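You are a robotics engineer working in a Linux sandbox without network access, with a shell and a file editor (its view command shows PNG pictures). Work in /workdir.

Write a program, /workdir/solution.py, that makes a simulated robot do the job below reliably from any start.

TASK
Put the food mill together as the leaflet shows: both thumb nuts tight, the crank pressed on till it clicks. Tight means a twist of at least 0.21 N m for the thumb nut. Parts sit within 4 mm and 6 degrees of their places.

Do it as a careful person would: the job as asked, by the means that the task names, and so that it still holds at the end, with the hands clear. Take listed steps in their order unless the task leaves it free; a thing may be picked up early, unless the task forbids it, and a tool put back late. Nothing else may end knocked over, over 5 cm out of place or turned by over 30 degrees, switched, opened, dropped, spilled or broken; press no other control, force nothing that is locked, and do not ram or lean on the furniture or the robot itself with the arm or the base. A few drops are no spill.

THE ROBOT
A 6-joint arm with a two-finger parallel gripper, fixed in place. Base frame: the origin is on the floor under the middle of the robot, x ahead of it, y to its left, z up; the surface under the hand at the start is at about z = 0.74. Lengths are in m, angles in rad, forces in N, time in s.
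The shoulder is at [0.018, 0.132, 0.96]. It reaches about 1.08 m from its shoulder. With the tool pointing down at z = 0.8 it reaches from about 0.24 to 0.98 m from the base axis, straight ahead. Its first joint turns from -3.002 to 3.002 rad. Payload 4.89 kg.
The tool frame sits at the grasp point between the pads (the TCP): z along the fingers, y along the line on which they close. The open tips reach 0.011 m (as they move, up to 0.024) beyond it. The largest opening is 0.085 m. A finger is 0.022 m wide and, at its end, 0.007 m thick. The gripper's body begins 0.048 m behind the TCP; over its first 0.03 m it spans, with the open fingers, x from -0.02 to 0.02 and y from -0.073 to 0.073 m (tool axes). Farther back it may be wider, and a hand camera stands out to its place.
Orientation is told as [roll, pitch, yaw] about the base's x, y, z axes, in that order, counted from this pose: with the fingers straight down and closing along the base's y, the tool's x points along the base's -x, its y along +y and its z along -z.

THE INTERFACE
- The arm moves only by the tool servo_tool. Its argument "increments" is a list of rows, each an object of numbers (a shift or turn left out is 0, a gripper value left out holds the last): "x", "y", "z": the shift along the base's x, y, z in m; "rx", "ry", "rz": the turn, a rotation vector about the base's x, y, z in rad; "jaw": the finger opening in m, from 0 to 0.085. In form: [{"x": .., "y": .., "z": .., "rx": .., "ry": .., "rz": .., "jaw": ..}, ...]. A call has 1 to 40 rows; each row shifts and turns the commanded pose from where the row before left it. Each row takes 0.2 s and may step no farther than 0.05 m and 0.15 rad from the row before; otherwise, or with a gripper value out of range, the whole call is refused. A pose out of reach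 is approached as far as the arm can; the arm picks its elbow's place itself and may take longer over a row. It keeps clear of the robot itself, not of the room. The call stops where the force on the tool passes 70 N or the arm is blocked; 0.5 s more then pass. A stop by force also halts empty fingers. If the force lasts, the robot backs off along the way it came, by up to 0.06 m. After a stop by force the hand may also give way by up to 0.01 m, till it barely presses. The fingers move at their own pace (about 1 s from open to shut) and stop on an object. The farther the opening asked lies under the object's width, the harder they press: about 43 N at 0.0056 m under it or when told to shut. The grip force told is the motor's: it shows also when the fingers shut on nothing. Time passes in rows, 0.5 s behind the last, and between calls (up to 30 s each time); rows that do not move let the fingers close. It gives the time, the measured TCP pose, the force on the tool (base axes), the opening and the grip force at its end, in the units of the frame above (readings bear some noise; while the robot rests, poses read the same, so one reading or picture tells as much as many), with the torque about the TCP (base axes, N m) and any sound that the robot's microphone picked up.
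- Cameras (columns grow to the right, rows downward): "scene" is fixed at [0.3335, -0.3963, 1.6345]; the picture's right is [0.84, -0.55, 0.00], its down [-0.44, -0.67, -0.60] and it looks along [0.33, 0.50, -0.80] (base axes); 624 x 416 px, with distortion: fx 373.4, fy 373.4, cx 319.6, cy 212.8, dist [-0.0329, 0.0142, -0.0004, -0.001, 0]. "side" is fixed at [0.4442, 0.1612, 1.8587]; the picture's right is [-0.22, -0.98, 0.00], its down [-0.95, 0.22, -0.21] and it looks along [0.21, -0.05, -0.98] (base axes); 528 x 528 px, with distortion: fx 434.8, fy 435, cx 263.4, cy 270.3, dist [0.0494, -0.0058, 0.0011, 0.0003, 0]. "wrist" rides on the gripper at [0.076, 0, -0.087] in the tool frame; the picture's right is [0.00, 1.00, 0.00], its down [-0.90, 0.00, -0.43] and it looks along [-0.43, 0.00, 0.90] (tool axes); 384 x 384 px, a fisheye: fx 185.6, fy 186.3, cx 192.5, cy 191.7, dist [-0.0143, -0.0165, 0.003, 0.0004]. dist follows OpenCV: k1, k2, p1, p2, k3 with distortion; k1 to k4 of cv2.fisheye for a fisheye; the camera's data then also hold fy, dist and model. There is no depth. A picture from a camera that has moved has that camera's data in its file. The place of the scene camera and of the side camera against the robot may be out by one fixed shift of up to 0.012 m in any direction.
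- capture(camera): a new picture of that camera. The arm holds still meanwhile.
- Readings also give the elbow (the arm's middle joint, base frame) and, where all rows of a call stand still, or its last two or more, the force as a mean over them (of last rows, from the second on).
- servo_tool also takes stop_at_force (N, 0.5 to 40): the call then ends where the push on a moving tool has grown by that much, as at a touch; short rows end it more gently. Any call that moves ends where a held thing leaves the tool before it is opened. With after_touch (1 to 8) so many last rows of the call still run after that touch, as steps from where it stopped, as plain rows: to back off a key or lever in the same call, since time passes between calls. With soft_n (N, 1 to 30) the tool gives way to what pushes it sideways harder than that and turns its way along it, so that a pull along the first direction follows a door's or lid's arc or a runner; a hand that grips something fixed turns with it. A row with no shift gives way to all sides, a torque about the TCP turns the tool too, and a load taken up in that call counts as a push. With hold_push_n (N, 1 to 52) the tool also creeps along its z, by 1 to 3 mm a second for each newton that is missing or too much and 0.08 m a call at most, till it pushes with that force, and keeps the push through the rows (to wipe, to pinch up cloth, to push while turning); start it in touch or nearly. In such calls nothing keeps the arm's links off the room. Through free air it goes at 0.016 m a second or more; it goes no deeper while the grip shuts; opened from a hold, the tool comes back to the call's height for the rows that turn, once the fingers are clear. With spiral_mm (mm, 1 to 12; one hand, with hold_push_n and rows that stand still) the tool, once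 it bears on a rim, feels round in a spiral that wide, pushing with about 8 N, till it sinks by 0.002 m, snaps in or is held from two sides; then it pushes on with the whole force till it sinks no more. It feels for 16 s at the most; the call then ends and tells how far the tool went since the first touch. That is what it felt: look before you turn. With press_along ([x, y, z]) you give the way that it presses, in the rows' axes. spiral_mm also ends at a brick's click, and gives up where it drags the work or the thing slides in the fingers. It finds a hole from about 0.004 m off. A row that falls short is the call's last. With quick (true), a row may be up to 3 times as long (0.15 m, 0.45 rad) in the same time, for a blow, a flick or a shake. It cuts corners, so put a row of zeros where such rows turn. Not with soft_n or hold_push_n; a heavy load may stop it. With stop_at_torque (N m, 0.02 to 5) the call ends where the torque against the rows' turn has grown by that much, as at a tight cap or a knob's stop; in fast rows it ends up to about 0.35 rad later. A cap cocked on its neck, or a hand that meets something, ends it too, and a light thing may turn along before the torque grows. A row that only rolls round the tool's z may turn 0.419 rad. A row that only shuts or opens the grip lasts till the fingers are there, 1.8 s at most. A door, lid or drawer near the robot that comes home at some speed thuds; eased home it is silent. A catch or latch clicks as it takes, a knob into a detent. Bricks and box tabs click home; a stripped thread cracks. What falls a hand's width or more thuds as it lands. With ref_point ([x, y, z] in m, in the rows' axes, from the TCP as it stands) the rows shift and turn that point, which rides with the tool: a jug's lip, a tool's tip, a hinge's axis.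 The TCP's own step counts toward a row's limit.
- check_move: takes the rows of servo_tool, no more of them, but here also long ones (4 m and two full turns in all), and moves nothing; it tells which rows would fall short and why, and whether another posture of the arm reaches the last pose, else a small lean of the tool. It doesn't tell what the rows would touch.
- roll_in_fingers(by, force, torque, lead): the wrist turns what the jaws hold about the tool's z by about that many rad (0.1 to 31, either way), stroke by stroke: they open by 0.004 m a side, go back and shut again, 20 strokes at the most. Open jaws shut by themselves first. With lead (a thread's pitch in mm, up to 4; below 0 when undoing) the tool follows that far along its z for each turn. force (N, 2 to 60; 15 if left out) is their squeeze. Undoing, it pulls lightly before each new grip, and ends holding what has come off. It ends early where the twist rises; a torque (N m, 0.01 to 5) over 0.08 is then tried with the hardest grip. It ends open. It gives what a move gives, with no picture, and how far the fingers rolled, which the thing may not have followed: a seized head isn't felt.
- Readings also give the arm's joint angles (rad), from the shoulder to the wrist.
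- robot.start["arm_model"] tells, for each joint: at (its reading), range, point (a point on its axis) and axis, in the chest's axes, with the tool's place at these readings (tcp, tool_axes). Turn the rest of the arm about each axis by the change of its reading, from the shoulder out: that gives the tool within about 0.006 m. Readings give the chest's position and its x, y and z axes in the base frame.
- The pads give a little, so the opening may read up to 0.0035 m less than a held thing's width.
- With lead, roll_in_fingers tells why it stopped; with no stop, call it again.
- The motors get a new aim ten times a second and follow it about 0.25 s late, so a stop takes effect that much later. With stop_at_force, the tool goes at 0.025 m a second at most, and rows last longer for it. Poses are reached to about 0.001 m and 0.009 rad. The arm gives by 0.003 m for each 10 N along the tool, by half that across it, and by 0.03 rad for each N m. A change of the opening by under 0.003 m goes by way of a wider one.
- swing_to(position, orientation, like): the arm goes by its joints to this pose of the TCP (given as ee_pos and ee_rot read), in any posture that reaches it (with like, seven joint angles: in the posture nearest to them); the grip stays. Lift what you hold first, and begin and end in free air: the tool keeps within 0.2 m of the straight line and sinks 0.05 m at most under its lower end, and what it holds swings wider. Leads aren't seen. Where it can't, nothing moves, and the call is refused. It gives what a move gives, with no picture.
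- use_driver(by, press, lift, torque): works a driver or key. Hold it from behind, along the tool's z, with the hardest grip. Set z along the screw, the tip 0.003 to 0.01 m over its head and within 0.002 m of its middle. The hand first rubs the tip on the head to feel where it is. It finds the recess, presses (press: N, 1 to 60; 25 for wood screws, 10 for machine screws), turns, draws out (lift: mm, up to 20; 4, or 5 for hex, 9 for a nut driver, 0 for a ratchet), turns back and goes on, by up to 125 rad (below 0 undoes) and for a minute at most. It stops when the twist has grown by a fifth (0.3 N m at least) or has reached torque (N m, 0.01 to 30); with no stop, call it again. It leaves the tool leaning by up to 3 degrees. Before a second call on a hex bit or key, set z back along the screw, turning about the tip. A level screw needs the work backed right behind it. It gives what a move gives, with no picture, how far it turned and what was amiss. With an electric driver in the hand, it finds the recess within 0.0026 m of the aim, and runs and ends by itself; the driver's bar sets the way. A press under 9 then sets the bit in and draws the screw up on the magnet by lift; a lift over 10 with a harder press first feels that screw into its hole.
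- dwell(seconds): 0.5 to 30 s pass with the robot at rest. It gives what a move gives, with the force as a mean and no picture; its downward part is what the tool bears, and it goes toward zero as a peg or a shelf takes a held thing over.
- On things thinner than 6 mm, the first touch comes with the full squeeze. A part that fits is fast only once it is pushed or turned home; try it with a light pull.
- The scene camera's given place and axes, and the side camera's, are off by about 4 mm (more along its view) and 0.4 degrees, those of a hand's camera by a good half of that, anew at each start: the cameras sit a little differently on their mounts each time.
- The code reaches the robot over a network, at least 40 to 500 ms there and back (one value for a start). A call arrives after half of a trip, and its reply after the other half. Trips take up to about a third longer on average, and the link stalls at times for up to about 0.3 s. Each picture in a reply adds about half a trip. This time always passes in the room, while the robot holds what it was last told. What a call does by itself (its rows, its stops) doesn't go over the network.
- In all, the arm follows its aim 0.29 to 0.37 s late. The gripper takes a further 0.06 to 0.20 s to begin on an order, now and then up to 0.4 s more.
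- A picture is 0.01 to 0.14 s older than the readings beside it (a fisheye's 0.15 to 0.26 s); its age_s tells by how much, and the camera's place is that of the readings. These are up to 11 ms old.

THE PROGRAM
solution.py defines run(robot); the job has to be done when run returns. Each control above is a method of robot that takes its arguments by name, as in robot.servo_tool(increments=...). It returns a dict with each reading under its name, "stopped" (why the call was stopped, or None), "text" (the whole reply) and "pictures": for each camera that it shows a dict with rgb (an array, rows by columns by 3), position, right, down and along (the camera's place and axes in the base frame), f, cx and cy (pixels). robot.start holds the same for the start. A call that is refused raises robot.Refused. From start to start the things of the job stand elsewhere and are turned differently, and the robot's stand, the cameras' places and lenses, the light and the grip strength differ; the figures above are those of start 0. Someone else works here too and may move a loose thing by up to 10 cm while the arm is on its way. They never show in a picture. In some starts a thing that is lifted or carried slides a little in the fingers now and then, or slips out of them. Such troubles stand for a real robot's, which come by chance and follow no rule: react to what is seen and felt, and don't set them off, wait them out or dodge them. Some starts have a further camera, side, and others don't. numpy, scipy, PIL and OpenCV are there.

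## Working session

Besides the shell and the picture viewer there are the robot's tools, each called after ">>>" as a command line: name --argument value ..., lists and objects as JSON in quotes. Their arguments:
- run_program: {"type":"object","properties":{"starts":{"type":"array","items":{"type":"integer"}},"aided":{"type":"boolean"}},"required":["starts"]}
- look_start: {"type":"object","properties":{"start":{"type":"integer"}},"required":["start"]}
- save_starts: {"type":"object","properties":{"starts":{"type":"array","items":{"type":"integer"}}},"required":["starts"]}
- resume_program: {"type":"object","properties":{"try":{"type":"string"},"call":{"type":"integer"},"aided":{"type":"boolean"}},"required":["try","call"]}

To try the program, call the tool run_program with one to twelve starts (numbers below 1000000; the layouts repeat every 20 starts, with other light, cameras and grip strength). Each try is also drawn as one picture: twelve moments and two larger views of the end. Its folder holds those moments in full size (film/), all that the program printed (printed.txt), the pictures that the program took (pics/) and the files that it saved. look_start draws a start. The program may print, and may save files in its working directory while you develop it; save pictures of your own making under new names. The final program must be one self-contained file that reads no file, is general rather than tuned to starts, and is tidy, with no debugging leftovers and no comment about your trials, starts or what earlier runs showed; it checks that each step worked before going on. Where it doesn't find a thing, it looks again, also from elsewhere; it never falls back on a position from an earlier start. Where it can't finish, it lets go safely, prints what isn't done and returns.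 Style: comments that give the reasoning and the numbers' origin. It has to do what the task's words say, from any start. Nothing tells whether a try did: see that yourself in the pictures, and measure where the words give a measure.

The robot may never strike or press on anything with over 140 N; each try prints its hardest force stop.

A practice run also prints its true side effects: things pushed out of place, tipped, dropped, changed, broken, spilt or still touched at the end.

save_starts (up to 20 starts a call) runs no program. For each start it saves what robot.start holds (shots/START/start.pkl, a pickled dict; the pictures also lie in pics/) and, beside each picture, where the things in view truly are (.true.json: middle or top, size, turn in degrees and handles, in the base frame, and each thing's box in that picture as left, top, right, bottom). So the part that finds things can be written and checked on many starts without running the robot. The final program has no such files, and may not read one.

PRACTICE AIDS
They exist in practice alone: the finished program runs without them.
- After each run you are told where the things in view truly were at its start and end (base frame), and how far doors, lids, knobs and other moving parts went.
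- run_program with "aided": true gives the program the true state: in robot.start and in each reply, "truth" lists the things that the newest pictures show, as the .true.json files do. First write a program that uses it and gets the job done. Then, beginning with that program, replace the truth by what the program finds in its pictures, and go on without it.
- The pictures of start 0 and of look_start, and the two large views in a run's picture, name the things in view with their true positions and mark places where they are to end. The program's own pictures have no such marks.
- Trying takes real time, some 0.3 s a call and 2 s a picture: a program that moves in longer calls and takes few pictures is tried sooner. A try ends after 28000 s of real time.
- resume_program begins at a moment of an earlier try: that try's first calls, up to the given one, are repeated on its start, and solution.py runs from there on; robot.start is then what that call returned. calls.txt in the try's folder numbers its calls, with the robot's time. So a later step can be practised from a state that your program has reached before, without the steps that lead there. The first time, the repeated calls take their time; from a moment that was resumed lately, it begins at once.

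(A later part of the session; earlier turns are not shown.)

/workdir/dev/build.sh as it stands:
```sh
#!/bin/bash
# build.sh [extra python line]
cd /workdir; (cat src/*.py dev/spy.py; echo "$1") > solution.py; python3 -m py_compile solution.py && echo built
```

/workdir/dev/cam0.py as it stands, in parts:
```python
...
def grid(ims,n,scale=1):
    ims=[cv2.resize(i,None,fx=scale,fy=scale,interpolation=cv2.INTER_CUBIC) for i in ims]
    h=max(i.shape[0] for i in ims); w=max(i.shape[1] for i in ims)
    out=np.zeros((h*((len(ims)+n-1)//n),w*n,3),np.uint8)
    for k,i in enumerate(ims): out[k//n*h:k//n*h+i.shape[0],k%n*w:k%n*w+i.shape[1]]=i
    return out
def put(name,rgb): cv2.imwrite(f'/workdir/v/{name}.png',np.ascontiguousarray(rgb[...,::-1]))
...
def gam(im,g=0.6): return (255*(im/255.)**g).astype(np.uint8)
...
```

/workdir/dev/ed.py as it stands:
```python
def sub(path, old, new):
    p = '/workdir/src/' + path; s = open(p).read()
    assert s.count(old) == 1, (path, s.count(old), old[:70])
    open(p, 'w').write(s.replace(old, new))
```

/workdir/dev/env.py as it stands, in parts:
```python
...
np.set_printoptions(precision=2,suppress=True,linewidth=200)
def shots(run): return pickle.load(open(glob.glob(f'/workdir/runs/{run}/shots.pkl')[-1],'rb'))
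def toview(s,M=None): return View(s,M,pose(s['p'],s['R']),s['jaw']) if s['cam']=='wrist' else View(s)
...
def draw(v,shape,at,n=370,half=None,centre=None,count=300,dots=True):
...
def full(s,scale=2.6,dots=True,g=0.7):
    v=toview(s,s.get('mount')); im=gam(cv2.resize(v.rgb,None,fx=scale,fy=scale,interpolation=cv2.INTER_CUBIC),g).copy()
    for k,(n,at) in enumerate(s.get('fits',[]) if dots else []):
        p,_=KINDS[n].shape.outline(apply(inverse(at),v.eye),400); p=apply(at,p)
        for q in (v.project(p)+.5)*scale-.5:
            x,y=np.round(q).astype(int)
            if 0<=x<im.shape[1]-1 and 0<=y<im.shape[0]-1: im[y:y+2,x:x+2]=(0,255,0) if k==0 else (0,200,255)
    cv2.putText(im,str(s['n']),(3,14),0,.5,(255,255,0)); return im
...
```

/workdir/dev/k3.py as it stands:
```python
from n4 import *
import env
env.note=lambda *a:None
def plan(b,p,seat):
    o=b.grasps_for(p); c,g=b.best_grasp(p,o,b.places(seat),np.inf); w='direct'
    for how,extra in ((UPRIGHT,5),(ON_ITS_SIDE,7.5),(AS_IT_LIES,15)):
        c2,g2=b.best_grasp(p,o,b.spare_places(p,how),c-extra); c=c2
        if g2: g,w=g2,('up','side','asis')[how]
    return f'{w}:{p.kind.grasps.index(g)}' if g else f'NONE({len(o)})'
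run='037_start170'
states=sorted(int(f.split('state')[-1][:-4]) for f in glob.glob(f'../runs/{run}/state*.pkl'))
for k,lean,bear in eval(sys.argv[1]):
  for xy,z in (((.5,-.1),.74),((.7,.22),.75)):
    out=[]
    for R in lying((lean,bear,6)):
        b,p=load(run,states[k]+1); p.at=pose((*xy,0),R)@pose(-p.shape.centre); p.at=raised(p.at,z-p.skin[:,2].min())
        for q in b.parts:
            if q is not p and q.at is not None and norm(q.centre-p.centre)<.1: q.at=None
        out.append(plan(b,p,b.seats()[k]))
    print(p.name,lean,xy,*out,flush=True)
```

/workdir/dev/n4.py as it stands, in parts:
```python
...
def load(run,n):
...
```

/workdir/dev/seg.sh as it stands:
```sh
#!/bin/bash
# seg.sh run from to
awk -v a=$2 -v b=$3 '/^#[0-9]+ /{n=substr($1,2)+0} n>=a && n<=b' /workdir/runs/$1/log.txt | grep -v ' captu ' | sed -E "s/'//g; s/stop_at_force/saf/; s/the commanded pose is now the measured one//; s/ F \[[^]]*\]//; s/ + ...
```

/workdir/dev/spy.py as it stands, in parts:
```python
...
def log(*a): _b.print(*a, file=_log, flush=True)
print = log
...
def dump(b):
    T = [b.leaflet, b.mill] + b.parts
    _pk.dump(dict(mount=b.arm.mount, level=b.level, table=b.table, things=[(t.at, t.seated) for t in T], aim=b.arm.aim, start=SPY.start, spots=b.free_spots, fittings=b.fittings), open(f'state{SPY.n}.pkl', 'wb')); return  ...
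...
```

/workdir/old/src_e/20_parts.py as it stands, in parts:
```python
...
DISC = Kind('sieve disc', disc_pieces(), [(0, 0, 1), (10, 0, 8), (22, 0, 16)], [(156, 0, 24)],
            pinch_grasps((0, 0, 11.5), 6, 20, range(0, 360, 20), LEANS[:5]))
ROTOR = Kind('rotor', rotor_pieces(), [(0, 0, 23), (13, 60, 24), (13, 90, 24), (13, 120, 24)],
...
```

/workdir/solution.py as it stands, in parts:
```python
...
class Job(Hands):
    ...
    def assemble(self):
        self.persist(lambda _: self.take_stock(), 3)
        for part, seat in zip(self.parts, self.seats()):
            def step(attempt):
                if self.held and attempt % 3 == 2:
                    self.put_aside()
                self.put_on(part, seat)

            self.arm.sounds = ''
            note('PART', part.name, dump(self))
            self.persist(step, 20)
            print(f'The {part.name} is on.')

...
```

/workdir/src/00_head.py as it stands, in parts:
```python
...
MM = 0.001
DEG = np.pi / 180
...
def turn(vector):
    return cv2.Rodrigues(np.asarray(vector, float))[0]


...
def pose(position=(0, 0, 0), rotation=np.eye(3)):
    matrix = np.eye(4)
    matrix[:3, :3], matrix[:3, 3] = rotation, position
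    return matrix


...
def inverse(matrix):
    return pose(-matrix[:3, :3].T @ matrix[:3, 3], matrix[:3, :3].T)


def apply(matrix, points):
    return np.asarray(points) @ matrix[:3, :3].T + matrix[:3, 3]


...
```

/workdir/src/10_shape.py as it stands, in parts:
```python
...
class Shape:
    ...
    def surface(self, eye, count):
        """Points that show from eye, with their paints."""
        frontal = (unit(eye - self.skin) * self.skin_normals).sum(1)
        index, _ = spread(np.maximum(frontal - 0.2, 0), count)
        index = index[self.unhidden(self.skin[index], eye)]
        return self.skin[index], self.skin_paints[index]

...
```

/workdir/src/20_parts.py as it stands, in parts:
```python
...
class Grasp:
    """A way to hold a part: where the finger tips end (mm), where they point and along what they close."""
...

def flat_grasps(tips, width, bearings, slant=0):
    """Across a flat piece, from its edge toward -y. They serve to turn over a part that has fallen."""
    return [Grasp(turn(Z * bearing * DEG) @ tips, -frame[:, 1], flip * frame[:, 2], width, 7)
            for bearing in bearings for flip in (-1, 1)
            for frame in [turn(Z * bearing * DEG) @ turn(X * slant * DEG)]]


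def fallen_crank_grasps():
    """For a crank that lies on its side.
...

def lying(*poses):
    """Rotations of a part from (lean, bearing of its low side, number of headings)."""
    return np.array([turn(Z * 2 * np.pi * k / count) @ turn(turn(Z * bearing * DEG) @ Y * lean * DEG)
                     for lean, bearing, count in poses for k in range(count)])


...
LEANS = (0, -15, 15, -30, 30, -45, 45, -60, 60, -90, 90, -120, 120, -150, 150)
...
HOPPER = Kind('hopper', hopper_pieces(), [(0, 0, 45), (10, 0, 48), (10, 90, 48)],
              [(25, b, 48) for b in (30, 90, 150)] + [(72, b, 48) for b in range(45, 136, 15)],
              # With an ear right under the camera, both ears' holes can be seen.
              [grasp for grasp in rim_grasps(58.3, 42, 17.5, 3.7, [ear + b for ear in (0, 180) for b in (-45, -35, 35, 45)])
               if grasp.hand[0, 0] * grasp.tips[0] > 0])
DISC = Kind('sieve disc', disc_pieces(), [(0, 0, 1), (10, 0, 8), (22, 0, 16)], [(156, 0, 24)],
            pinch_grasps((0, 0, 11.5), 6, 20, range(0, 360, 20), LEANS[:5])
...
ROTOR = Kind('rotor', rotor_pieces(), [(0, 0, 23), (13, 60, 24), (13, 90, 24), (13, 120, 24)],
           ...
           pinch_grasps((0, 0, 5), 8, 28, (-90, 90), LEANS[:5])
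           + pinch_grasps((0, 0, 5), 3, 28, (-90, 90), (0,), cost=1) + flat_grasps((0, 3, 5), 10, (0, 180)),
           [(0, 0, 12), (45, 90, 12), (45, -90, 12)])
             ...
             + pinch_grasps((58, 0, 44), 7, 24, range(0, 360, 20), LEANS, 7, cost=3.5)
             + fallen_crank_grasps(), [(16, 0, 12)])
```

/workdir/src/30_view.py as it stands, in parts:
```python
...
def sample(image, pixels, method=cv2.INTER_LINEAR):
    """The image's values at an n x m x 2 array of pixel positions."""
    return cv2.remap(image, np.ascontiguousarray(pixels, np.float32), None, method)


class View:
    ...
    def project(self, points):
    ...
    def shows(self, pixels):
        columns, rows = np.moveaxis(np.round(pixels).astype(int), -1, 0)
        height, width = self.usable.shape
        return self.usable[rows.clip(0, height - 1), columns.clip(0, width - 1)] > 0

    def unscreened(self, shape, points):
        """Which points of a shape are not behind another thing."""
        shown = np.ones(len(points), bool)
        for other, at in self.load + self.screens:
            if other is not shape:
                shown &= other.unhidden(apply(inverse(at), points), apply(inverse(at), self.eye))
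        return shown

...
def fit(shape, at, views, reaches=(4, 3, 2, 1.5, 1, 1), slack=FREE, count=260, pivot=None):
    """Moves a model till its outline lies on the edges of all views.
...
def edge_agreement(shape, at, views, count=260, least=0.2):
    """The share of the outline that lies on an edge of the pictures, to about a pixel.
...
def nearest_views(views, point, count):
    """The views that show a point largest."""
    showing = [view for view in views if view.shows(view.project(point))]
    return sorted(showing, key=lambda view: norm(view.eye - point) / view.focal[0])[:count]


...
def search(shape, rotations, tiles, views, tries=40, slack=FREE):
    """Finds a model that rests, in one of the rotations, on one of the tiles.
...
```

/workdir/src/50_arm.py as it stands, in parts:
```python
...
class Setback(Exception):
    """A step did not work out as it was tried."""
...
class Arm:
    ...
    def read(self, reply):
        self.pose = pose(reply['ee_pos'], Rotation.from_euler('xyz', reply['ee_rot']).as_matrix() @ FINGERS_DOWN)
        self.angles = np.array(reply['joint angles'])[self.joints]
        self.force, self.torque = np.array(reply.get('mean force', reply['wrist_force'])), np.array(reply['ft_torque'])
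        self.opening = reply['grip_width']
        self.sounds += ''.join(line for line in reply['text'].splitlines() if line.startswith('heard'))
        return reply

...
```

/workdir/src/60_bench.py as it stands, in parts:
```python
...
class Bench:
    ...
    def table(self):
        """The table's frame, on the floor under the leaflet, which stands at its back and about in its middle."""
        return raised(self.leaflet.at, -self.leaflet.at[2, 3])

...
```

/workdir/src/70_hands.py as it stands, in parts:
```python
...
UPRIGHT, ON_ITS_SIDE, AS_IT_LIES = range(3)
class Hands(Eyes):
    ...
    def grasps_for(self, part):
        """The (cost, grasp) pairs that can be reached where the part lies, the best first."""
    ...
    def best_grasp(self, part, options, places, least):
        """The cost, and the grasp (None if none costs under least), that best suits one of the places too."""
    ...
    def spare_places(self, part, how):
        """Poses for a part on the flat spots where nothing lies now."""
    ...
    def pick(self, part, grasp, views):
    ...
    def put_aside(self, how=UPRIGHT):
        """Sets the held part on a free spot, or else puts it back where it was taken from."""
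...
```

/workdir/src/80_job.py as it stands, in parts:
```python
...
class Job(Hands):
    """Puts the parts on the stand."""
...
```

```bash
cd /workdir/dev && export OMP_NUM_THREADS=1 OPENBLAS_NUM_THREADS=1 && python3 - <<'E'
from ed import sub
s=open('../src/20_parts.py').read()
a=s.index('def flat_grasps'); b=s.index('def lying(')
sub('20_parts.py',s[a:b],'''def flat_grasps(tips, width, leans):
    """Across a flat piece, from either edge, for a part that lies on its side."""
    return [Grasp(np.multiply(tips, (1, side, 1)), turn(Z * lean * DEG) @ Y * side, Z * flip, width, 7)
            for side, flip, lean in itertools.product((-1, 1), (-1, 1), leans)]


def knob_grasps():
    """Aslant across the knob, which is the only way to turn the crank up from its side.

    The pads are set off by 5 mm, so that they reach well round it before their lower corner meets the table.
    """
    return [Grasp((58, 0, 45) + frame @ (0, -5 * side, -5.5), -frame[:, 2], flip * frame[:, 0], 24, 7, 2.5 + lean / 15)
            for side, flip, bearing, lean in itertools.product((-1, 1), (-1, 1), (-10, 0, 10), (30, 40, 50, 60))
            for frame in [turn(Z * bearing * DEG) @ turn(X * side * lean * DEG)]]


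''')
sub('20_parts.py','''LEANS[:5])
            + flat_grasps((0, 33, 2), 4, range(0, 360, 20), -10),
            [(0, 0, 12)] + [(45, b, 8) for b in range(0, 360, 30)])''','LEANS[:5]))')
sub('20_parts.py','flat_grasps((0, 3, 5), 10, (0, 180))','flat_grasps((0, -3, 5), 10, (0,))')
sub('20_parts.py','+ fallen_crank_grasps(), [','+ knob_grasps() + flat_grasps((28, 3.5, 19), 5.5, LEANS[:3]), [')
sub('20_parts.py','''if grasp.hand[0, 0] * grasp.tips[0] > 0])''','''if grasp.hand[0, 0] * grasp.tips[0] > 0]
              + flat_grasps((-85, 8, 63), 5, LEANS[:7]) + flat_grasps((85, 8, 63), 5, LEANS[:7]),
              [(0, 0, 12), (30, 90, 12), (30, -90, 12)])''')
E
python3 k3.py '[(1,72,90),(1,72,60),(4,90,90)]'; cat >> spy.py <<'E'
def ears_first():
    fetch, done = Job.fetch, []
    def f(job, part, seat, views):
        if part.kind is HOPPER and not done:
            done.append(1)
            _, g = job.best_grasp(part, [o for o in job.grasps_for(part) if HOPPER.grasps.index(o[1]) > 7], job.spare_places(part, UPRIGHT), np.inf)
            job.pick(part, g, views); job.put_aside()
            raise Setback('by its ear for practice')
        return fetch(job, part, seat, views)
    Job.fetch = f
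E
./seg.sh 037_start170 68 90 140 | grep -E 'near|Setb|#7[0-3]|grasp' | grep -v None
```

```text
hopper 72 (0.5, -0.1) direct:7 direct:0 direct:7 direct:0 direct:0 direct:0
hopper 72 (0.7, 0.22) direct:7 direct:7 direct:0 direct:0 direct:0 up:59
hopper 72 (0.5, -0.1) direct:6 up:30 up:22 direct:7 direct:7 direct:6
hopper 72 (0.7, 0.22) direct:7 direct:7 direct:7 direct:7 direct:7 up:30
bridge bar 90 (0.5, -0.1) up:15 up:14 up:14 up:14 up:14 up:15
bridge bar 90 (0.7, 0.22) up:15 up:15 up:14 up:14 up:14 up:15
Setback: the arm stopped on its way.
#70 servo {n: 4, d: [0.0, 0.0, 0.0]} 175.2 [0.7082, 0.2519, 0.9672] [0.16, 0.07, 0.02] T [0.02, 0.0, -0.01] w 0.0002 30.4 
#71 servo {n: 2, d: [0.0, 0.0, 0.0], jaw: 0.0257} 176.9 [0.7082, 0.2519, 0.9672] [-0.02, 0.09, 0.21] T [0.0, 0.02, 0.01] w 0.0262 0.1 
#72 servo {saf: 12, n: 4, d: [-10.9, 13.6, 52.2]} 180.3 [0.6965, 0.2653, 1.0189] [-0.14, 0.01, -0.04] T [0.0, -0.01, 0.02] w 0.0262 0.1 
#73 servo {n: 12, d: [-60.1, -18.0, -119.7], jaw: 0.085} 183.6 [0.637, 0.2475, 0.8998] [0.0, 0.11, -0.11] T [-0.04, 0.02, -0.03] w 0.0851 0.
 near hopper [(0.23, [0.7662, 0.2314, 0.7895], 64), (0.23, [0.7735, 0.2153, 0.796], 71)]
 near hopper [(0.72, [0.7257, 0.3318, 0.7504], 1), (0.71, [0.7252, 0.3329, 0.7504], 2)]
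 near hopper [(0.81, [0.7262, 0.3322, 0.75], 0), (0.81, [0.7262, 0.3322, 0.75], 0)]
 grasp 2.792810370124247 4 17
```

```bash
cd /workdir/dev && head -8 ../runs/036_start130/log.txt | cut -c1-120; ./build.sh "ears_first(); only_one(); resume_any([('033_start130',98,(0.684,0.282,0.775))])"
```

```text
PART bowl STATE 98
The bowl is on.
PART hopper STATE 98
#99 servo {'n': 7, 'd': [50.1, 56.5, -121.5], 'jaw': 0.085} 206.7 [0.7434, 0.3121, 0.8976] F [-0.7, 0.4, 0.5] [0.03, 0.6
#100 captu {'camera': 'wrist'} 
#101 servo {'n': 6, 'd': [-60.8, -117.0, 0.2], 'jaw': 0.085} 208.7 [0.6814, 0.1948, 0.8989] F [0.0, -0.1, -0.2] [-0.43, 
#102 captu {'camera': 'wrist'} 
#103 servo {'n': 6, 'd': [117.0, -61.1, -0.3], 'jaw': 0.085} 210.7 [0.7988, 0.1327, 0.8977] F [-1.0, 0.3, 0.0] [0.44, -0
built
```

>>> resume_program --try "033_start130" --call 98

```text
start 130: the program ran to its end; ended at 299 s after 58 calls; force stops 0; side effects: none; picture: runs/042_start130/film.png
truly, at the start (base frame, m): mill stand middle [0.658, -0.021, 0.823], turned 161.0 degrees; pulp bowl middle [0.455, 0.32, 0.775], turned -153.0 degrees; mill hopper middle [0.792, 0.309, 0.782], turned 179.0 degrees; sieve disc middle [0.445, -0.373, 0.757], turned -131.0 degrees; mill rotor middle [0.639, -0.248, 0.804], turned -179.0 degrees; bridge bar middle [0.746, -0.32, 0.769], turned -89.0 degrees; thumb nut middle [0.475, -0.13, 0.748], turned 30.0 degrees; thumb nut middle [0.672, -0.445, 0.758], turned 39.0 degrees; mill crank middle [0.799, -0.375, 0.763], turned -106.0 degrees; mill parts board middle [0.621, -0.323, 0.754], turned -89.0 degrees; checked tea towel middle [0.58, -0.578, 0.766], its own corners [[0.592, -0.51, 0.741], [0.484, -0.544, 0.741], [0.519, -0.638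, 0.741], [0.605, -0.53, 0.778]], 21% lying open
truly, at the end (base frame, m): mill stand middle [0.658, -0.021, 0.823], turned 161.0 degrees; pulp bowl middle [0.658, -0.021, 0.78], turned 161.0 degrees; mill hopper middle [0.658, -0.021, 0.842], turned 160.0 degrees; sieve disc middle [0.445, -0.373, 0.757], turned -131.0 degrees; mill rotor middle [0.639, -0.248, 0.804], turned -179.0 degrees; bridge bar middle [0.746, -0.32, 0.769], turned -89.0 degrees; thumb nut middle [0.475, -0.13, 0.748], turned 30.0 degrees; thumb nut middle [0.672, -0.445, 0.758], turned 39.0 degrees; mill crank middle [0.799, -0.375, 0.763], turned -106.0 degrees; food mill leaflet middle [0.92, -0.005, 0.873], turned -90.0 degrees; mill parts board middle [0.621, -0.323, 0.754], turned -89.0 degrees; long white dish middle [0.857, -0.387, 0.748], turned -89.0 degrees
EXC SystemExit: one part is enough
```

```bash
cd /workdir; for r in 042_start130; do echo == $r; grep -v '^#' runs/$r/log.txt | grep -vE 'None|File|^    |\^' | cut -c1-120 | head -40; done
```

```text
== 042_start130
PART bowl STATE 98
The bowl is on.
PART hopper STATE 98
  near hopper [(0.53, [0.7049, 0.2588, 0.7994], 73), (0.53, [0.7049, 0.2588, 0.7994], 73)]
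  grasp 3.6012568676187673 59 20
  hover [0.7053 0.259  0.7985] 73.0 0.73 
  hover [0.7053 0.2592 0.7983] 73.1 0.73 
  hold [0.3 0.2 0.2] [-0.4 -0.9 -0. ] edge 0.48 -> 0.79  
Setback: by its ear for practice.
  near hopper [(0.86, [0.6467, 0.2997, 0.7499], 0), (0.86, [0.6467, 0.2997, 0.7499], 0)]
  near hopper [(0.85, [0.6469, 0.3, 0.75], 0), (0.85, [0.6469, 0.3, 0.75], 0)]
  grasp 2.7994322052324714 4 18
  hover [0.6468 0.2999 0.7498] 0.3 0.66 
  hover [0.6468 0.2999 0.7495] 0.3 0.65 
  hold [ 0.1  0.8 -0.5] [-2.2 -0.   0.1] edge 0.53 -> 0.72  
  hold [0.2 0.1 0.1] [ 0.2  0.5 -0.3] edge 0.66 -> 0.68  
  mill 1 [-0.6  0.5  0. ] 0.14 edge 0.78 from 0.74 
  hold [ 0.2  0.1 -0.3] [0.  0.3 0. ] edge 0.66 -> 0.67  
  mill 1 [-0.8  0.5 -0. ] 0.07 edge 0.81 from 0.75 
  hold [-0.1 -0.   0.2] [ 0.  -0.4  0.1] edge 0.65 -> 0.67  
  peck [[0.0, 0.1, -14.1], [-0.1, 0.4, -6.8]] [0. 0. 0.]
  hold [-0.2  0.1  0.2] [ 0.1 -0.  -0. ] edge 0.63 -> 0.65  
  down [0.7 0.6 0.2] 0.6 [ 0.13 -0.03 -1.75] [ 0.13  0.06 -0.01]
  mill 3 [ 0.2 -0.4  0. ] 0.21 edge 0.77 from 0.75 
PLACED hopper [-0.4 -0.1 70. ] 0.1 edge 0.75 
Traceback (most recent call last):
SystemExit: one part is enough

cpu 8.503408822
```

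```bash
cd /workdir/dev && ./build.sh "drops(('bowl','hopper','sieve disc','rotor','bridge bar','thumb nut','crank'), 0.7, 0.15, 0.75)" && sed -i 's/self.persist(step, 20)/self.persist(step, 9)/' ../solution.py
```

```text
built
```

>>> run_program --starts '[161,164,166,169,172,175,176,178]'

```text
start 161: the program ran to its end; ended at 393 s after 206 calls; force stops 0; side effects: none; picture: runs/043_start161/film.png
truly, at the start (base frame, m): mill stand middle [0.705, -0.005, 0.823], turned -90.0 degrees; pulp bowl middle [0.588, 0.315, 0.776], turned 74.0 degrees; mill hopper middle [0.795, 0.245, 0.782], turned 103.0 degrees; sieve disc middle [0.609, -0.223, 0.759], turned -12.0 degrees; mill rotor middle [0.745, -0.235, 0.804], turned -180.0 degrees; bridge bar middle [0.85, -0.31, 0.769], turned -90.0 degrees; thumb nut middle [0.751, -0.153, 0.748], turned -51.0 degrees; thumb nut middle [0.586, -0.324, 0.758], turned 115.0 degrees; mill crank middle [0.857, -0.08, 0.762], turned -105.0 degrees; mill parts board middle [0.725, -0.31, 0.754], turned -90.0 degrees
truly, at the end (base frame, m): mill stand middle [0.705, -0.005, 0.823], turned -90.0 degrees; pulp bowl middle [0.705, -0.007, 0.78], turned -19.0 degrees; mill hopper middle [0.705, -0.004, 0.842], turned 90.0 degrees; sieve disc middle [0.616, -0.119, 0.749], turned -178.0 degrees; mill rotor middle [0.745, -0.235, 0.804], turned 180.0 degrees; bridge bar middle [0.85, -0.31, 0.769], turned -90.0 degrees; thumb nut middle [0.751, -0.153, 0.748], turned -51.0 degrees; thumb nut middle [0.586, -0.324, 0.758], turned 115.0 degrees; mill crank middle [0.857, -0.08, 0.762], turned -105.0 degrees; mill parts board middle [0.725, -0.31, 0.754], turned -90.0 degrees; checked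 tea towel middle [0.68, -0.578, 0.766], its own corners [[0.692, -0.51, 0.741], [0.585, -0.544, 0.741], [0.62, -0.638, 0.741], [0.705, -0.53, 0.778]], 21% lying open

start 164: the program ran to its end; ended at 1260 s after 529 calls; force stops 0; side effects: none; picture: runs/043_start164/film.png
truly, at the start (base frame, m): mill stand middle [0.571, -0.058, 0.823], turned -157.0 degrees; pulp bowl middle [0.524, 0.23, 0.776], turned -116.0 degrees; mill hopper middle [0.851, 0.28, 0.781], turned 180.0 degrees; sieve disc middle [0.575, -0.285, 0.759], turned 180.0 degrees; mill rotor middle [0.888, -0.403, 0.792], turned 86.0 degrees; bridge bar middle [0.8, -0.36, 0.769], turned -90.0 degrees; thumb nut middle [0.696, -0.258, 0.758], turned -112.0 degrees; thumb nut middle [0.527, -0.403, 0.758], turned 2.0 degrees; mill crank middle [0.678, -0.411, 0.772], turned 69.0 degrees; mill parts board middle [0.675, -0.36, 0.754], turned -90.0 degrees
truly, at the end (base frame, m): mill stand middle [0.571, -0.058, 0.823], turned -157.0 degrees; pulp bowl middle [0.571, -0.058, 0.78], turned -133.0 degrees; mill hopper middle [0.571, -0.058, 0.842], turned -157.0 degrees; sieve disc middle [0.57, -0.057, 0.823], turned 139.0 degrees; mill rotor middle [0.57, -0.057, 0.869], turned 43.0 degrees; bridge bar middle [0.569, -0.058, 0.88], turned 23.0 degrees; thumb nut middle [0.488, -0.093, 0.893], turned -87.0 degrees; thumb nut middle [0.654, -0.023, 0.893], turned 113.0 degrees; mill crank middle [0.598, -0.044, 0.932], turned 24.0 degrees; bowl board middle [0.676, 0.258, 0.745], turned -87.0 degrees; blue t-shirt middle [0.654, 0.51, 0.772], its own corners (two of the hem, then the upper outer ends) [[0.65, 0.589, 0.741], [0.658, 0.517, 0.741], [0.556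, 0.461, 0.741], [0.731, 0.565, 0.741]], the middle of its top edge [0.632, 0.426, 0.745], 20% lying open

start 166: the program ran to its end; ended at 445 s after 202 calls; force stops 0; side effects: none; picture: runs/043_start166/film.png
truly, at the start (base frame, m): mill stand middle [0.492, 0.184, 0.823], turned -180.0 degrees; pulp bowl middle [0.552, 0.365, 0.776], turned 72.0 degrees; mill hopper middle [0.72, 0.461, 0.782], turned -89.0 degrees; sieve disc middle [0.441, 0.014, 0.754], turned 161.0 degrees; mill rotor middle [0.695, 0.147, 0.789], turned -6.0 degrees; bridge bar middle [0.75, -0.16, 0.769], turned -90.0 degrees; thumb nut middle [0.47, -0.17, 0.758], turned 127.0 degrees; thumb nut middle [0.684, -0.159, 0.758], turned -152.0 degrees; mill crank middle [0.642, 0.011, 0.752], turned -30.0 degrees; mill parts board middle [0.625, -0.16, 0.754], turned -90.0 degrees; long white dish middle [0.845, -0.23, 0.748], turned -90.0 degrees; checked tea towel middle [0.58, -0.428, 0.766], its own corners [[0.592, -0.36, 0.741], [0.485, -0.394, 0.741], [0.52, -0.488, 0.741], [0.605, -0.38, 0.778]], 21% lying open
truly, at the end (base frame, m): mill stand middle [0.492, 0.184, 0.823], turned -180.0 degrees; pulp bowl middle [0.492, 0.183, 0.78], turned 48.0 degrees; mill hopper middle [0.493, 0.184, 0.842], turned -179.0 degrees; sieve disc middle [0.47, -0.072, 0.759], turned -166.0 degrees; mill rotor middle [0.695, 0.147, 0.789], turned -6.0 degrees; bridge bar middle [0.75, -0.16, 0.769], turned -90.0 degrees; thumb nut middle [0.47, -0.17, 0.758], turned 127.0 degrees; thumb nut middle [0.684, -0.159, 0.758], turned -152.0 degrees; mill crank middle [0.642, 0.011, 0.752], turned -30.0 degrees; mill parts board middle [0.625, -0.16, 0.754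], turned -90.0 degrees; checked tea towel middle [0.58, -0.428, 0.766], its own corners [[0.592, -0.36, 0.741], [0.485, -0.394, 0.741], [0.52, -0.488, 0.741], [0.605, -0.38, 0.778]], 21% lying open

start 169: the program ran to its end; ended at 403 s after 202 calls; force stops 0; side effects: none; picture: runs/043_start169/film.png
truly, at the start (base frame, m): mill stand middle [0.632, 0.141, 0.823], turned 94.0 degrees; pulp bowl middle [0.522, 0.42, 0.773], turned 157.0 degrees; mill hopper middle [0.753, 0.483, 0.782], turned -135.0 degrees; sieve disc middle [0.596, -0.101, 0.759], turned 74.0 degrees; mill rotor middle [0.57, -0.228, 0.799], turned 92.0 degrees; bridge bar middle [0.85, -0.16, 0.769], turned -90.0 degrees; thumb nut middle [0.716, -0.025, 0.758], turned 158.0 degrees; thumb nut middle [0.782, -0.064, 0.758], turned 145.0 degrees; mill crank middle [0.813, 0.154, 0.762], turned 58.0 degrees; bowl board middle [0.702, 0.454, 0.745], turned -86.0 degrees
truly, at the end (base frame, m): mill stand middle [0.632, 0.141, 0.823], turned 94.0 degrees; pulp bowl middle [0.632, 0.142, 0.78], turned 18.0 degrees; mill hopper middle [0.633, 0.141, 0.842], turned -85.0 degrees; sieve disc middle [0.521, -0.043, 0.749], turned 127.0 degrees; mill rotor middle [0.581, -0.228, 0.798], turned 92.0 degrees; bridge bar middle [0.85, -0.16, 0.769], turned -90.0 degrees; thumb nut middle [0.716, -0.025, 0.758], turned 158.0 degrees; thumb nut middle [0.782, -0.064, 0.758], turned 145.0 degrees; mill crank middle [0.813, 0.154, 0.762], turned 58.0 degrees; bowl board middle [0.702, 0.454, 0.745], turned -86.0 degrees; blue t-shirt middle [0.705, 0.71, 0.772], its own corners (two of the hem, then the upper outer ends) [[0.7, 0.789, 0.741], [0.709, 0.717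, 0.741], [0.606, 0.66, 0.741], [0.781, 0.764, 0.741]], the middle of its top edge [0.682, 0.626, 0.745], 20% lying open

start 172: the program ran to its end; ended at 1542 s after 701 calls; force stops 0; side effects: none; picture: runs/043_start172/film.png
truly, at the start (base frame, m): mill stand middle [0.651, 0.122, 0.823], turned -151.0 degrees; pulp bowl middle [0.425, 0.274, 0.771], turned 94.0 degrees; mill hopper middle [0.705, 0.4, 0.782], turned -90.0 degrees; sieve disc middle [0.446, 0.018, 0.749], turned 77.0 degrees; mill rotor middle [0.473, -0.139, 0.799], turned -151.0 degrees; bridge bar middle [0.725, -0.223, 0.769], turned -89.0 degrees; thumb nut middle [0.764, -0.033, 0.748], turned -30.0 degrees; thumb nut middle [0.415, -0.289, 0.748], turned -22.0 degrees; mill crank middle [0.628, -0.289, 0.778], turned -46.0 degrees; bowl board middle [0.625, 0.4, 0.745], turned -90.0 degrees; blue t-shirt middle [0.605, 0.66, 0.772], its own corners (two of the hem, then the upper outer ends) [[0.6, 0.739, 0.741], [0.609, 0.667, 0.741], [0.506, 0.61, 0.741], [0.681, 0.714, 0.741]], the middle of its top edge [0.582, 0.576, 0.745], 20% lying open
truly, at the end (base frame, m): mill stand middle [0.651, 0.122, 0.823], turned -151.0 degrees; pulp bowl middle [0.651, 0.122, 0.78], turned 73.0 degrees; mill hopper middle [0.651, 0.122, 0.842], turned 29.0 degrees; sieve disc middle [0.651, 0.121, 0.823], turned 76.0 degrees; mill rotor middle [0.651, 0.121, 0.869], turned -50.0 degrees; bridge bar middle [0.651, 0.121, 0.88], turned 29.0 degrees; thumb nut middle [0.73, 0.166, 0.893], turned -52.0 degrees; thumb nut middle [0.573, 0.078, 0.893], turned -37.0 degrees; mill crank middle [0.678, 0.135, 0.932], turned 28.0 degrees; mill parts board middle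 [0.6, -0.225, 0.754], turned -89.0 degrees; checked tea towel middle [0.58, -0.478, 0.766], its own corners [[0.592, -0.41, 0.741], [0.484, -0.444, 0.741], [0.52, -0.538, 0.741], [0.605, -0.43, 0.778]], 21% lying open

start 175: the program ran to its end; ended at 1370 s after 717 calls; force stops 0; side effects: none; picture: runs/043_start175/film.png
truly, at the start (base frame, m): mill stand middle [0.659, 0.116, 0.823], turned -173.0 degrees; pulp bowl middle [0.431, 0.177, 0.766], turned -161.0 degrees; mill hopper middle [0.578, 0.37, 0.782], turned 96.0 degrees; sieve disc middle [0.429, -0.124, 0.755], turned 98.0 degrees; mill rotor middle [0.645, -0.135, 0.804], turned -180.0 degrees; bridge bar middle [0.75, -0.21, 0.769], turned -90.0 degrees; thumb nut middle [0.498, -0.258, 0.758], turned -126.0 degrees; thumb nut middle [0.482, -0.371, 0.748], turned -30.0 degrees; mill crank middle [0.544, -0.069, 0.766], turned -94.0 degrees; mill parts board middle [0.625, -0.21, 0.754], turned -90.0 degrees; checked tea towel middle [0.58, -0.478, 0.766], its own corners [[0.592, -0.41, 0.741], [0.485, -0.444, 0.741], [0.52, -0.538, 0.741], [0.605, -0.43, 0.778]], 21% lying open
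truly, at the end (base frame, m): mill stand middle [0.659, 0.116, 0.823], turned -173.0 degrees; pulp bowl middle [0.39, 0.343, 0.766], turned 169.0 degrees; mill hopper middle [0.578, 0.37, 0.782], turned 96.0 degrees; sieve disc middle [0.429, -0.124, 0.755], turned 98.0 degrees; mill rotor middle [0.645, -0.135, 0.804], turned -180.0 degrees; bridge bar middle [0.75, -0.21, 0.769], turned -90.0 degrees; thumb nut middle [0.498, -0.258, 0.758], turned -126.0 degrees; thumb nut middle [0.482, -0.371, 0.748], turned -30.0 degrees; mill crank middle [0.544, -0.069, 0.766], turned -94.0 degrees; bowl board middle [0.614, 0.4, 0.745], turned -86.0 degrees; blue t-shirt middle [0.604, 0.66, 0.772], its own corners (two of the hem, then the upper outer ends) [[0.6, 0.739, 0.741], [0.608, 0.667, 0.741], [0.506, 0.611, 0.741], [0.681, 0.715, 0.741]], the middle of its top edge [0.582, 0.576, 0.745], 20% lying open

start 176: the program ran to its end; ended at 1285 s after 543 calls; force stops 0; side effects: none; picture: runs/043_start176/film.png
truly, at the start (base frame, m): mill stand middle [0.645, 0.112, 0.823], turned -2.0 degrees; pulp bowl middle [0.5, 0.352, 0.776], turned 154.0 degrees; mill hopper middle [0.741, 0.51, 0.782], turned 27.0 degrees; sieve disc middle [0.467, -0.238, 0.759], turned -179.0 degrees; mill rotor middle [0.528, -0.094, 0.799], turned 18.0 degrees; bridge bar middle [0.75, -0.16, 0.769], turned -90.0 degrees; thumb nut middle [0.592, -0.249, 0.758], turned 17.0 degrees; thumb nut middle [0.669, -0.32, 0.748], turned 102.0 degrees; mill crank middle [0.659, -0.13, 0.772], turned 9.0 degrees; mill parts board middle [0.625, -0.16, 0.754], turned -90.0 degrees
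truly, at the end (base frame, m): mill stand middle [0.646, 0.112, 0.823], turned -2.0 degrees; pulp bowl middle [0.646, 0.113, 0.78], turned 131.0 degrees; mill hopper middle [0.645, 0.113, 0.842], turned -2.0 degrees; sieve disc middle [0.645, 0.113, 0.823], turned -96.0 degrees; mill rotor middle [0.645, 0.113, 0.868], turned 57.0 degrees; bridge bar middle [0.646, 0.112, 0.88], turned -2.0 degrees; thumb nut middle [0.556, 0.116, 0.893], turned -121.0 degrees; thumb nut middle [0.735, 0.109, 0.893], turned -149.0 degrees; mill crank middle [0.616, 0.115, 0.932], turned 178.0 degrees; bowl board middle [0.606, 0.435, 0.745], turned -81.0 degrees; blue t-shirt middle [0.604, 0.71, 0.772], its own corners (two of the hem, then the upper outer ends) [[0.6, 0.789, 0.741], [0.608, 0.717, 0.741], [0.506, 0.661, 0.741], [0.681, 0.765, 0.741]], the middle of its top edge [0.582, 0.626, 0.745], 20% lying open

start 178: the program ran to its end; ended at 588 s after 328 calls; force stops 0; side effects: none; picture: runs/043_start178/film.png
truly, at the start (base frame, m): mill stand middle [0.471, 0.083, 0.823], turned -22.0 degrees; pulp bowl middle [0.434, 0.335, 0.772], turned 113.0 degrees; mill hopper middle [0.756, 0.38, 0.782], turned 95.0 degrees; sieve disc middle [0.64, -0.11, 0.757], turned -32.0 degrees; mill rotor middle [0.495, -0.292, 0.799], turned -94.0 degrees; bridge bar middle [0.75, -0.26, 0.769], turned -90.0 degrees; thumb nut middle [0.647, -0.354, 0.758], turned -15.0 degrees; thumb nut middle [0.554, -0.433, 0.748], turned -169.0 degrees; mill crank middle [0.856, -0.28, 0.766], turned -90.0 degrees; mill parts board middle [0.625, -0.26, 0.754], turned -90.0 degrees; food mill leaflet middle [0.92, 0.045, 0.873], turned -90.0 degrees
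truly, at the end (base frame, m): mill stand middle [0.471, 0.083, 0.823], turned -22.0 degrees; pulp bowl middle [0.471, 0.082, 0.78], turned 66.0 degrees; mill hopper middle [0.471, 0.083, 0.842], turned 158.0 degrees; sieve disc middle [0.472, 0.082, 0.823], turned 12.0 degrees; mill rotor middle [0.471, 0.082, 0.868], turned -62.0 degrees; bridge bar middle [0.673, -0.194, 0.755], turned -79.0 degrees; thumb nut middle [0.647, -0.354, 0.758], turned -15.0 degrees; thumb nut middle [0.554, -0.433, 0.748], turned -169.0 degrees; mill crank middle [0.856, -0.28, 0.766], turned -90.0 degrees; mill parts board middle [0.625, -0.26, 0.754], turned -90.0 degrees; checked tea towel middle [0.58, -0.528, 0.766], its own corners [[0.592, -0.46, 0.741], [0.485, -0.494, 0.741], [0.52, -0.588, 0.741], [0.605, -0.48, 0.778]], 21% lying open
```

```bash
cd /workdir; dev/build.sh; for d in runs/043_*; do echo "== $d"; awk '/^#[0-9]+ /{n=$1} /^PART/{p=$2} /^FORCED/{printf "[drop %s] ", p; skip=1} /^Setback/{ if(skip){skip=0} else print n, substr($0,10)} /^Given|^The food/{print substr($0,1,90)}' $d/log.txt | uniq -c -f1 | cut -c5-170; done
```

```text
built
== runs/043_start161
  1 [drop hopper] [drop sieve] #146 the sieve disc cannot be gripped as it lies.
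  7 #154 the sieve disc cannot be gripped as it lies.
  1 Given up, as 9 attempts have failed. Not done: sieve disc, rotor, bridge bar, thumb nut, t
== runs/043_start164
  1 #101 the sieve disc is not in the fingers as it should be.
  1 [drop sieve] [drop rotor] [drop bridge] [drop thumb] #368 the fingers met something at the thumb nut.
  1 #382 the fingers met something at the thumb nut.
  1 The food mill is together: both thumb nuts are tight and the crank has clicked on.
== runs/043_start166
  1 [drop bowl] [drop sieve] #142 the sieve disc cannot be gripped as it lies.
  7 #150 the sieve disc cannot be gripped as it lies.
  1 Given up, as 9 attempts have failed. Not done: sieve disc, rotor, bridge bar, thumb nut, t
== runs/043_start169
  1 [drop bowl] [drop sieve] #142 the sieve disc cannot be gripped as it lies.
  7 #150 the sieve disc cannot be gripped as it lies.
  1 Given up, as 9 attempts have failed. Not done: sieve disc, rotor, bridge bar, thumb nut, t
== runs/043_start172
  1 [drop hopper] [drop sieve] [drop rotor] [drop thumb] [drop thumb] [drop crank] The food mill is together: both thumb nuts are tight and the crank has clicked on.
== runs/043_start175
  1 [drop bowl] #131 the bowl is not to be seen.
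  7 #208 the bowl is not to be seen.
  1 Given up, as 9 attempts have failed. Not done: bowl, hopper, sieve disc, rotor, bridge bar
== runs/043_start176
  1 #36 the bowl is no longer where it was.
  1 [drop hopper] [drop rotor] [drop thumb] [drop thumb] The food mill is together: both thumb nuts are tight and the crank has clicked on.
== runs/043_start178
  1 [drop hopper] [drop bridge] #226 the fingers met something at the bridge bar.
  7 #240 the fingers met something at the bridge bar.
  1 Given up, as 9 attempts have failed. Not done: bridge bar, thumb nut, thumb nut, crank.
```

```bash
cd /workdir/dev && export OMP_NUM_THREADS=1 OPENBLAS_NUM_THREADS=1; for r in 161:125:147 166:120:143 169:120:143 175:36:131 178:205:241; do IFS=: read s a b <<< $r; echo == $s; ./seg.sh 043_start$s $a $b 125 | grep -E 'FORCED|near|grasp|saf: 4' | grep -v None | head -9; done; python3 -c "
from env import *
ims=[]
for r,n,c in ((161,146,(0.616,-0.119,0.749)),(166,142,(0.47,-0.072,0.759)),(169,142,(0.521,-0.043,0.749)),(175,0,(0.39,0.343,0.766)),(178,220,(0.673,-0.194,0.755))):
    S=[s for s in shots(f'043_start{r}') if s['cam']=='wrist']
    if n: V=[toview(s) for s in [s for s in S if s['n']<=n][-3:]]
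    else: V=nearest_views([toview(s) for s in S if 46<s['n']<131],np.array(c),3)
    ims+=[gam(draw(v,DISC.shape,pose(c),240,0.09 if r!=178 else .12,centre=(0,0,0),dots=False),.9) for v in V]
ims+=[cv2.resize(full(s,1.5),(240,240)) for s in S if s['n'] in (222,226,240)]
put('a',grid(ims,6))
"
```

```text
== 161
FORCED DROP [ 0.6565 -0.1145 0.9571]
 near sieve disc [(0.68, [0.6157, -0.1193, 0.7555], 1), (0.68, [0.6157, -0.1193, 0.7554], 1)]
 near sieve disc [(0.79, [0.6157, -0.1194, 0.7582], 180), (0.67, [0.6157, -0.1194, 0.7554], 0)]
== 166
#120 servo {saf: 4, n: 4, d: [2.9, -6.2, -53.8]} 300.7 [0.4407, 0.0151, 0.7756] [0.14, -0.06, 0.06] T [0.0, -0.02, 0.02] w 0.
FORCED DROP [0.4624 0.0878 0.9617]
 near sieve disc [(0.29, [0.4834, 0.146, 0.8144], 151), (0.26, [0.4759, 0.1492, 0.8029], 162)]
 near sieve disc [(0.64, [0.4702, -0.0745, 0.764], 0), (0.63, [0.4703, -0.0745, 0.7639], 0)]
 near sieve disc [(0.78, [0.4704, -0.0726, 0.7677], 180), (0.67, [0.4704, -0.0726, 0.7649], 0)]
== 169
#120 servo {saf: 4, n: 4, d: [-0.1, 0.0, -54.4]} 278.9 [0.5954, -0.1007, 0.7804] [0.07, -0.17, -0.19] T [-0.01, 0.03, 0.0] w 
FORCED DROP [0.6165 0.0345 0.9572]
 near sieve disc [(0.27, [0.638, 0.0859, 0.9008], 160), (0.25, [0.653, 0.0952, 0.8723], 25)]
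 near sieve disc [(0.72, [0.5206, -0.0434, 0.7589], 179), (0.63, [0.5206, -0.0434, 0.756], 0)]
 near sieve disc [(0.8, [0.5211, -0.043, 0.759], 180), (0.8, [0.5211, -0.043, 0.759], 180)]
== 175
FORCED DROP [0.5231 0.0916 0.9866]
 near bowl [(0.24, [0.5502, 0.0934, 0.9172], 31), (0.2, [0.5388, 0.093, 0.9124], 23)]
 near bowl [(0.46, [0.3766, 0.3261, 0.7406], 28), (0.46, [0.3843, 0.3344, 0.7264], 17)]
 near bowl [(0.25, [0.5485, 0.0893, 0.9066], 23), (0.21, [0.5285, 0.0971, 0.916], 8)]
 near bowl [(0.49, [0.3816, 0.3396, 0.7232], 20), (0.43, [0.3765, 0.324, 0.7428], 29)]
 near bowl [(0.33, [0.3678, 0.3481, 0.7484], 24), (0.27, [0.3683, 0.3225, 0.747], 16)]
 near bowl [(0.33, [0.3678, 0.3481, 0.7484], 24), (0.33, [0.3678, 0.3481, 0.7484], 24)]
 near bowl [(0.27, [0.8068, -0.2142, 0.7556], 29), (0.24, [0.8078, -0.3147, 0.7526], 29)]
 near bowl [(0.27, [0.8068, -0.2142, 0.7556], 29), (0.27, [0.8068, -0.2142, 0.7556], 29)]
== 178
FORCED DROP [ 0.6875 -0.1875 0.851 ]
 near bridge bar [(0.75, [0.6722, -0.1939, 0.7496], 1), (0.75, [0.6722, -0.1939, 0.7496], 1)]
 grasp 11.919305527346513 0 1
#223 servo {saf: 4, n: 4, d: [0.1, 0.1, -55.1]} 420.5 [0.6726, -0.1927, 0.7899] T [0.0, 0.02, 0.03] w 0.0444 0.7 stopped in r
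 near bridge bar [(0.82, [0.6714, -0.1941, 0.7501], 4), (0.82, [0.6714, -0.1941, 0.7501], 4)]
 grasp 14.960851169947944 4 30
#237 servo {saf: 4, n: 4, d: [-8.6, 26.5, -47.5]} 442.6 [0.6762, -0.2092, 0.7797] T [0.03, 0.02, 0.02] w 0.0444 0.1 stopped i
```

View /workdir/v/a.png

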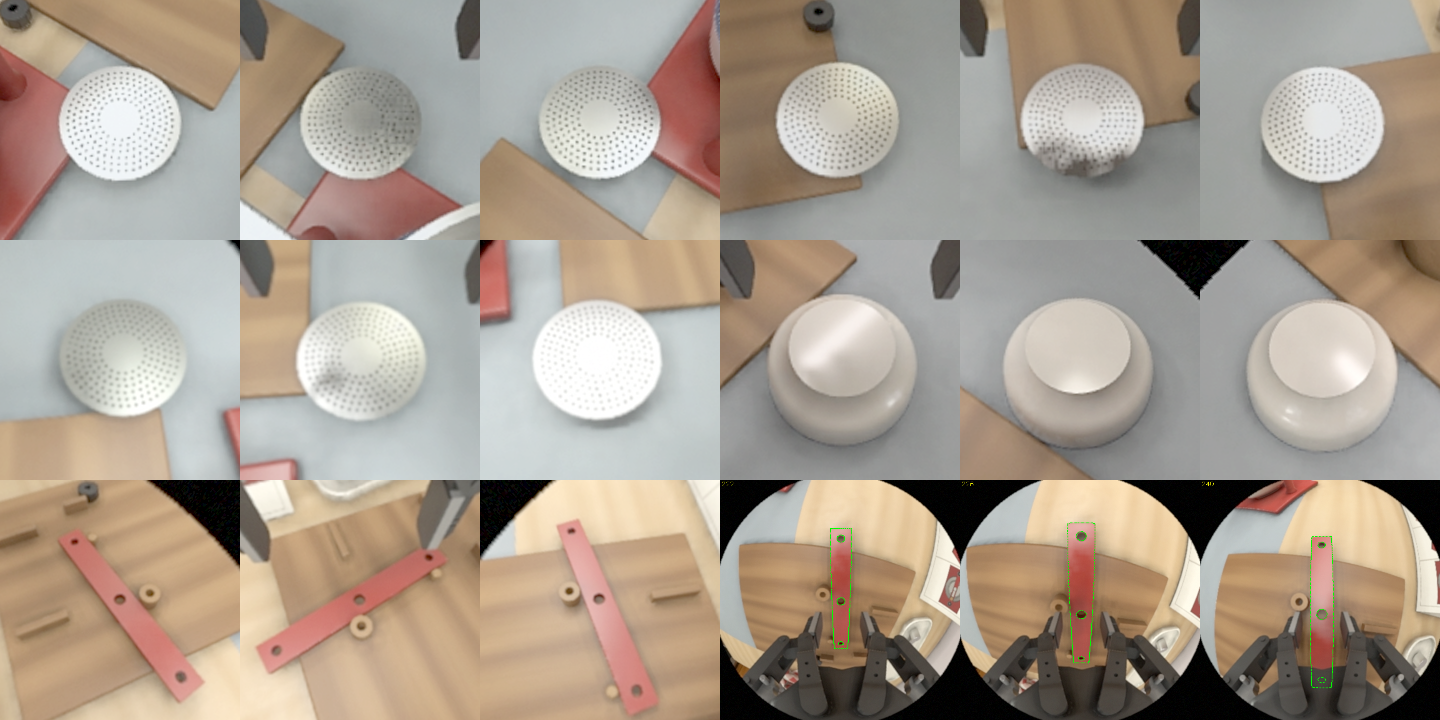

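```bash
cd /workdir/dev && export OMP_NUM_THREADS=1 OPENBLAS_NUM_THREADS=1; cat > k4.py <<'E'
from n4 import *
import env,re
def paint2(shape,at,views,power):
    marks,kinds=[],[]
    for view in views:
        points, paints = shape.surface(apply(inverse(at), view.eye), 60); points = apply(at, points); pixels = view.project(points)
        if len(pixels):
            suits = view.paints(sample(view.rgb, pixels[None])[0])[np.arange(len(paints)), paints]; ok=view.shows(pixels) & view.unscreened(shape, points)
            marks+=list(suits[ok]); kinds+=list(paints[ok])
    kinds=np.array(kinds); return np.average(marks,weights=np.bincount(kinds)[kinds]**-power)
cases=[]
for d in sorted(glob.glob('../runs/0[34]*_start*')+glob.glob('../runs/029_*')):
    if not os.path.exists(d+'/shots.pkl'): continue
    n=0; found={}
    for l in open(d+'/log.txt'):
        if l.startswith('#'): n=int(l.split()[0][1:])
        if l.startswith('  near sieve disc [('):
            q=eval(l[l.index('['):])[0]
            if q[0]>.55: found[n]=q
    if not found: continue
    run=d.split('/')[-1]; S=shots(run)
    for n in list(found)[:3]:
        b,p=load(run,n); V=[s for s in S if s['n']<=n][-3:]; cases.append((run,n,V,b.arm.mount,found[n]))
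pickle.dump(cases,open('disccases.pkl','wb'))
rows=[]
for run,n,S,M,q in cases:
    V=[toview(s,M) for s in S]
    s,at=search(DISC.shape,DISC.usual,np.array([(*q[1][:2],q[1][2]-.003)]),V,6)[0]
    fl=fit(DISC.shape,at@pose(Z*2.8*MM,turn(X*np.pi)),V,(2,1.5,1,1))
    e=[edge_agreement(DISC.shape,a,V,least=.45) for a in (at,fl)]
    rows.append((run,n,[e[k]*paint2(DISC.shape,a,V,pw) for pw in (0,.5) for k,a in enumerate((at,fl))]))
rows.sort(key=lambda r:r[2][2]/r[2][3])
for r in rows[:20]+rows[-2:]: print(r[0],r[1],np.array(r[2]),round(r[2][0]/r[2][1],2),round(r[2][2]/r[2][3],2))
print(len(rows))
E
python3 k4.py
```

```text
043_start169 142 [0.66 0.94 0.57 0.94] 0.7 0.6
043_start166 142 [0.66 0.93 0.57 0.93] 0.72 0.61
043_start161 146 [0.67 0.94 0.58 0.94] 0.72 0.61
043_start161 140 [0.68 0.94 0.58 0.94] 0.72 0.62
043_start169 136 [0.65 0.85 0.55 0.85] 0.76 0.64
041_start140 135 [0.7  0.95 0.61 0.95] 0.74 0.64
043_start166 136 [0.63 0.84 0.54 0.84] 0.75 0.65
041_start140 129 [0.71 0.96 0.62 0.96] 0.74 0.65
037_start145 104 [0.89 0.93 0.83 0.93] 0.96 0.9
037_start144 108 [0.91 0.94 0.85 0.94] 0.97 0.9
043_start176 133 [0.91 0.94 0.85 0.94] 0.96 0.9
043_start169 117 [0.91 0.95 0.86 0.95] 0.96 0.91
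037_start144 92 [0.93 0.97 0.89 0.97] 0.96 0.92
029_start65 94 [0.92 0.95 0.87 0.95] 0.96 0.92
043_start164 129 [0.93 0.97 0.9  0.97] 0.96 0.93
030_start80 113 [0.93 0.96 0.9  0.96] 0.97 0.93
029_start69 94 [0.95 0.97 0.91 0.97] 0.98 0.94
037_start153 110 [0.93 0.95 0.9  0.95] 0.98 0.94
043_start164 110 [0.93 0.96 0.9  0.96] 0.97 0.94
043_start164 94 [0.93 0.96 0.91 0.96] 0.97 0.95
033_start122 129 [0.85 0.84 0.85 0.84] 1.0 1.0
037_start190 92 [0.81 0.81 0.82 0.81] 1.01 1.01
76
```

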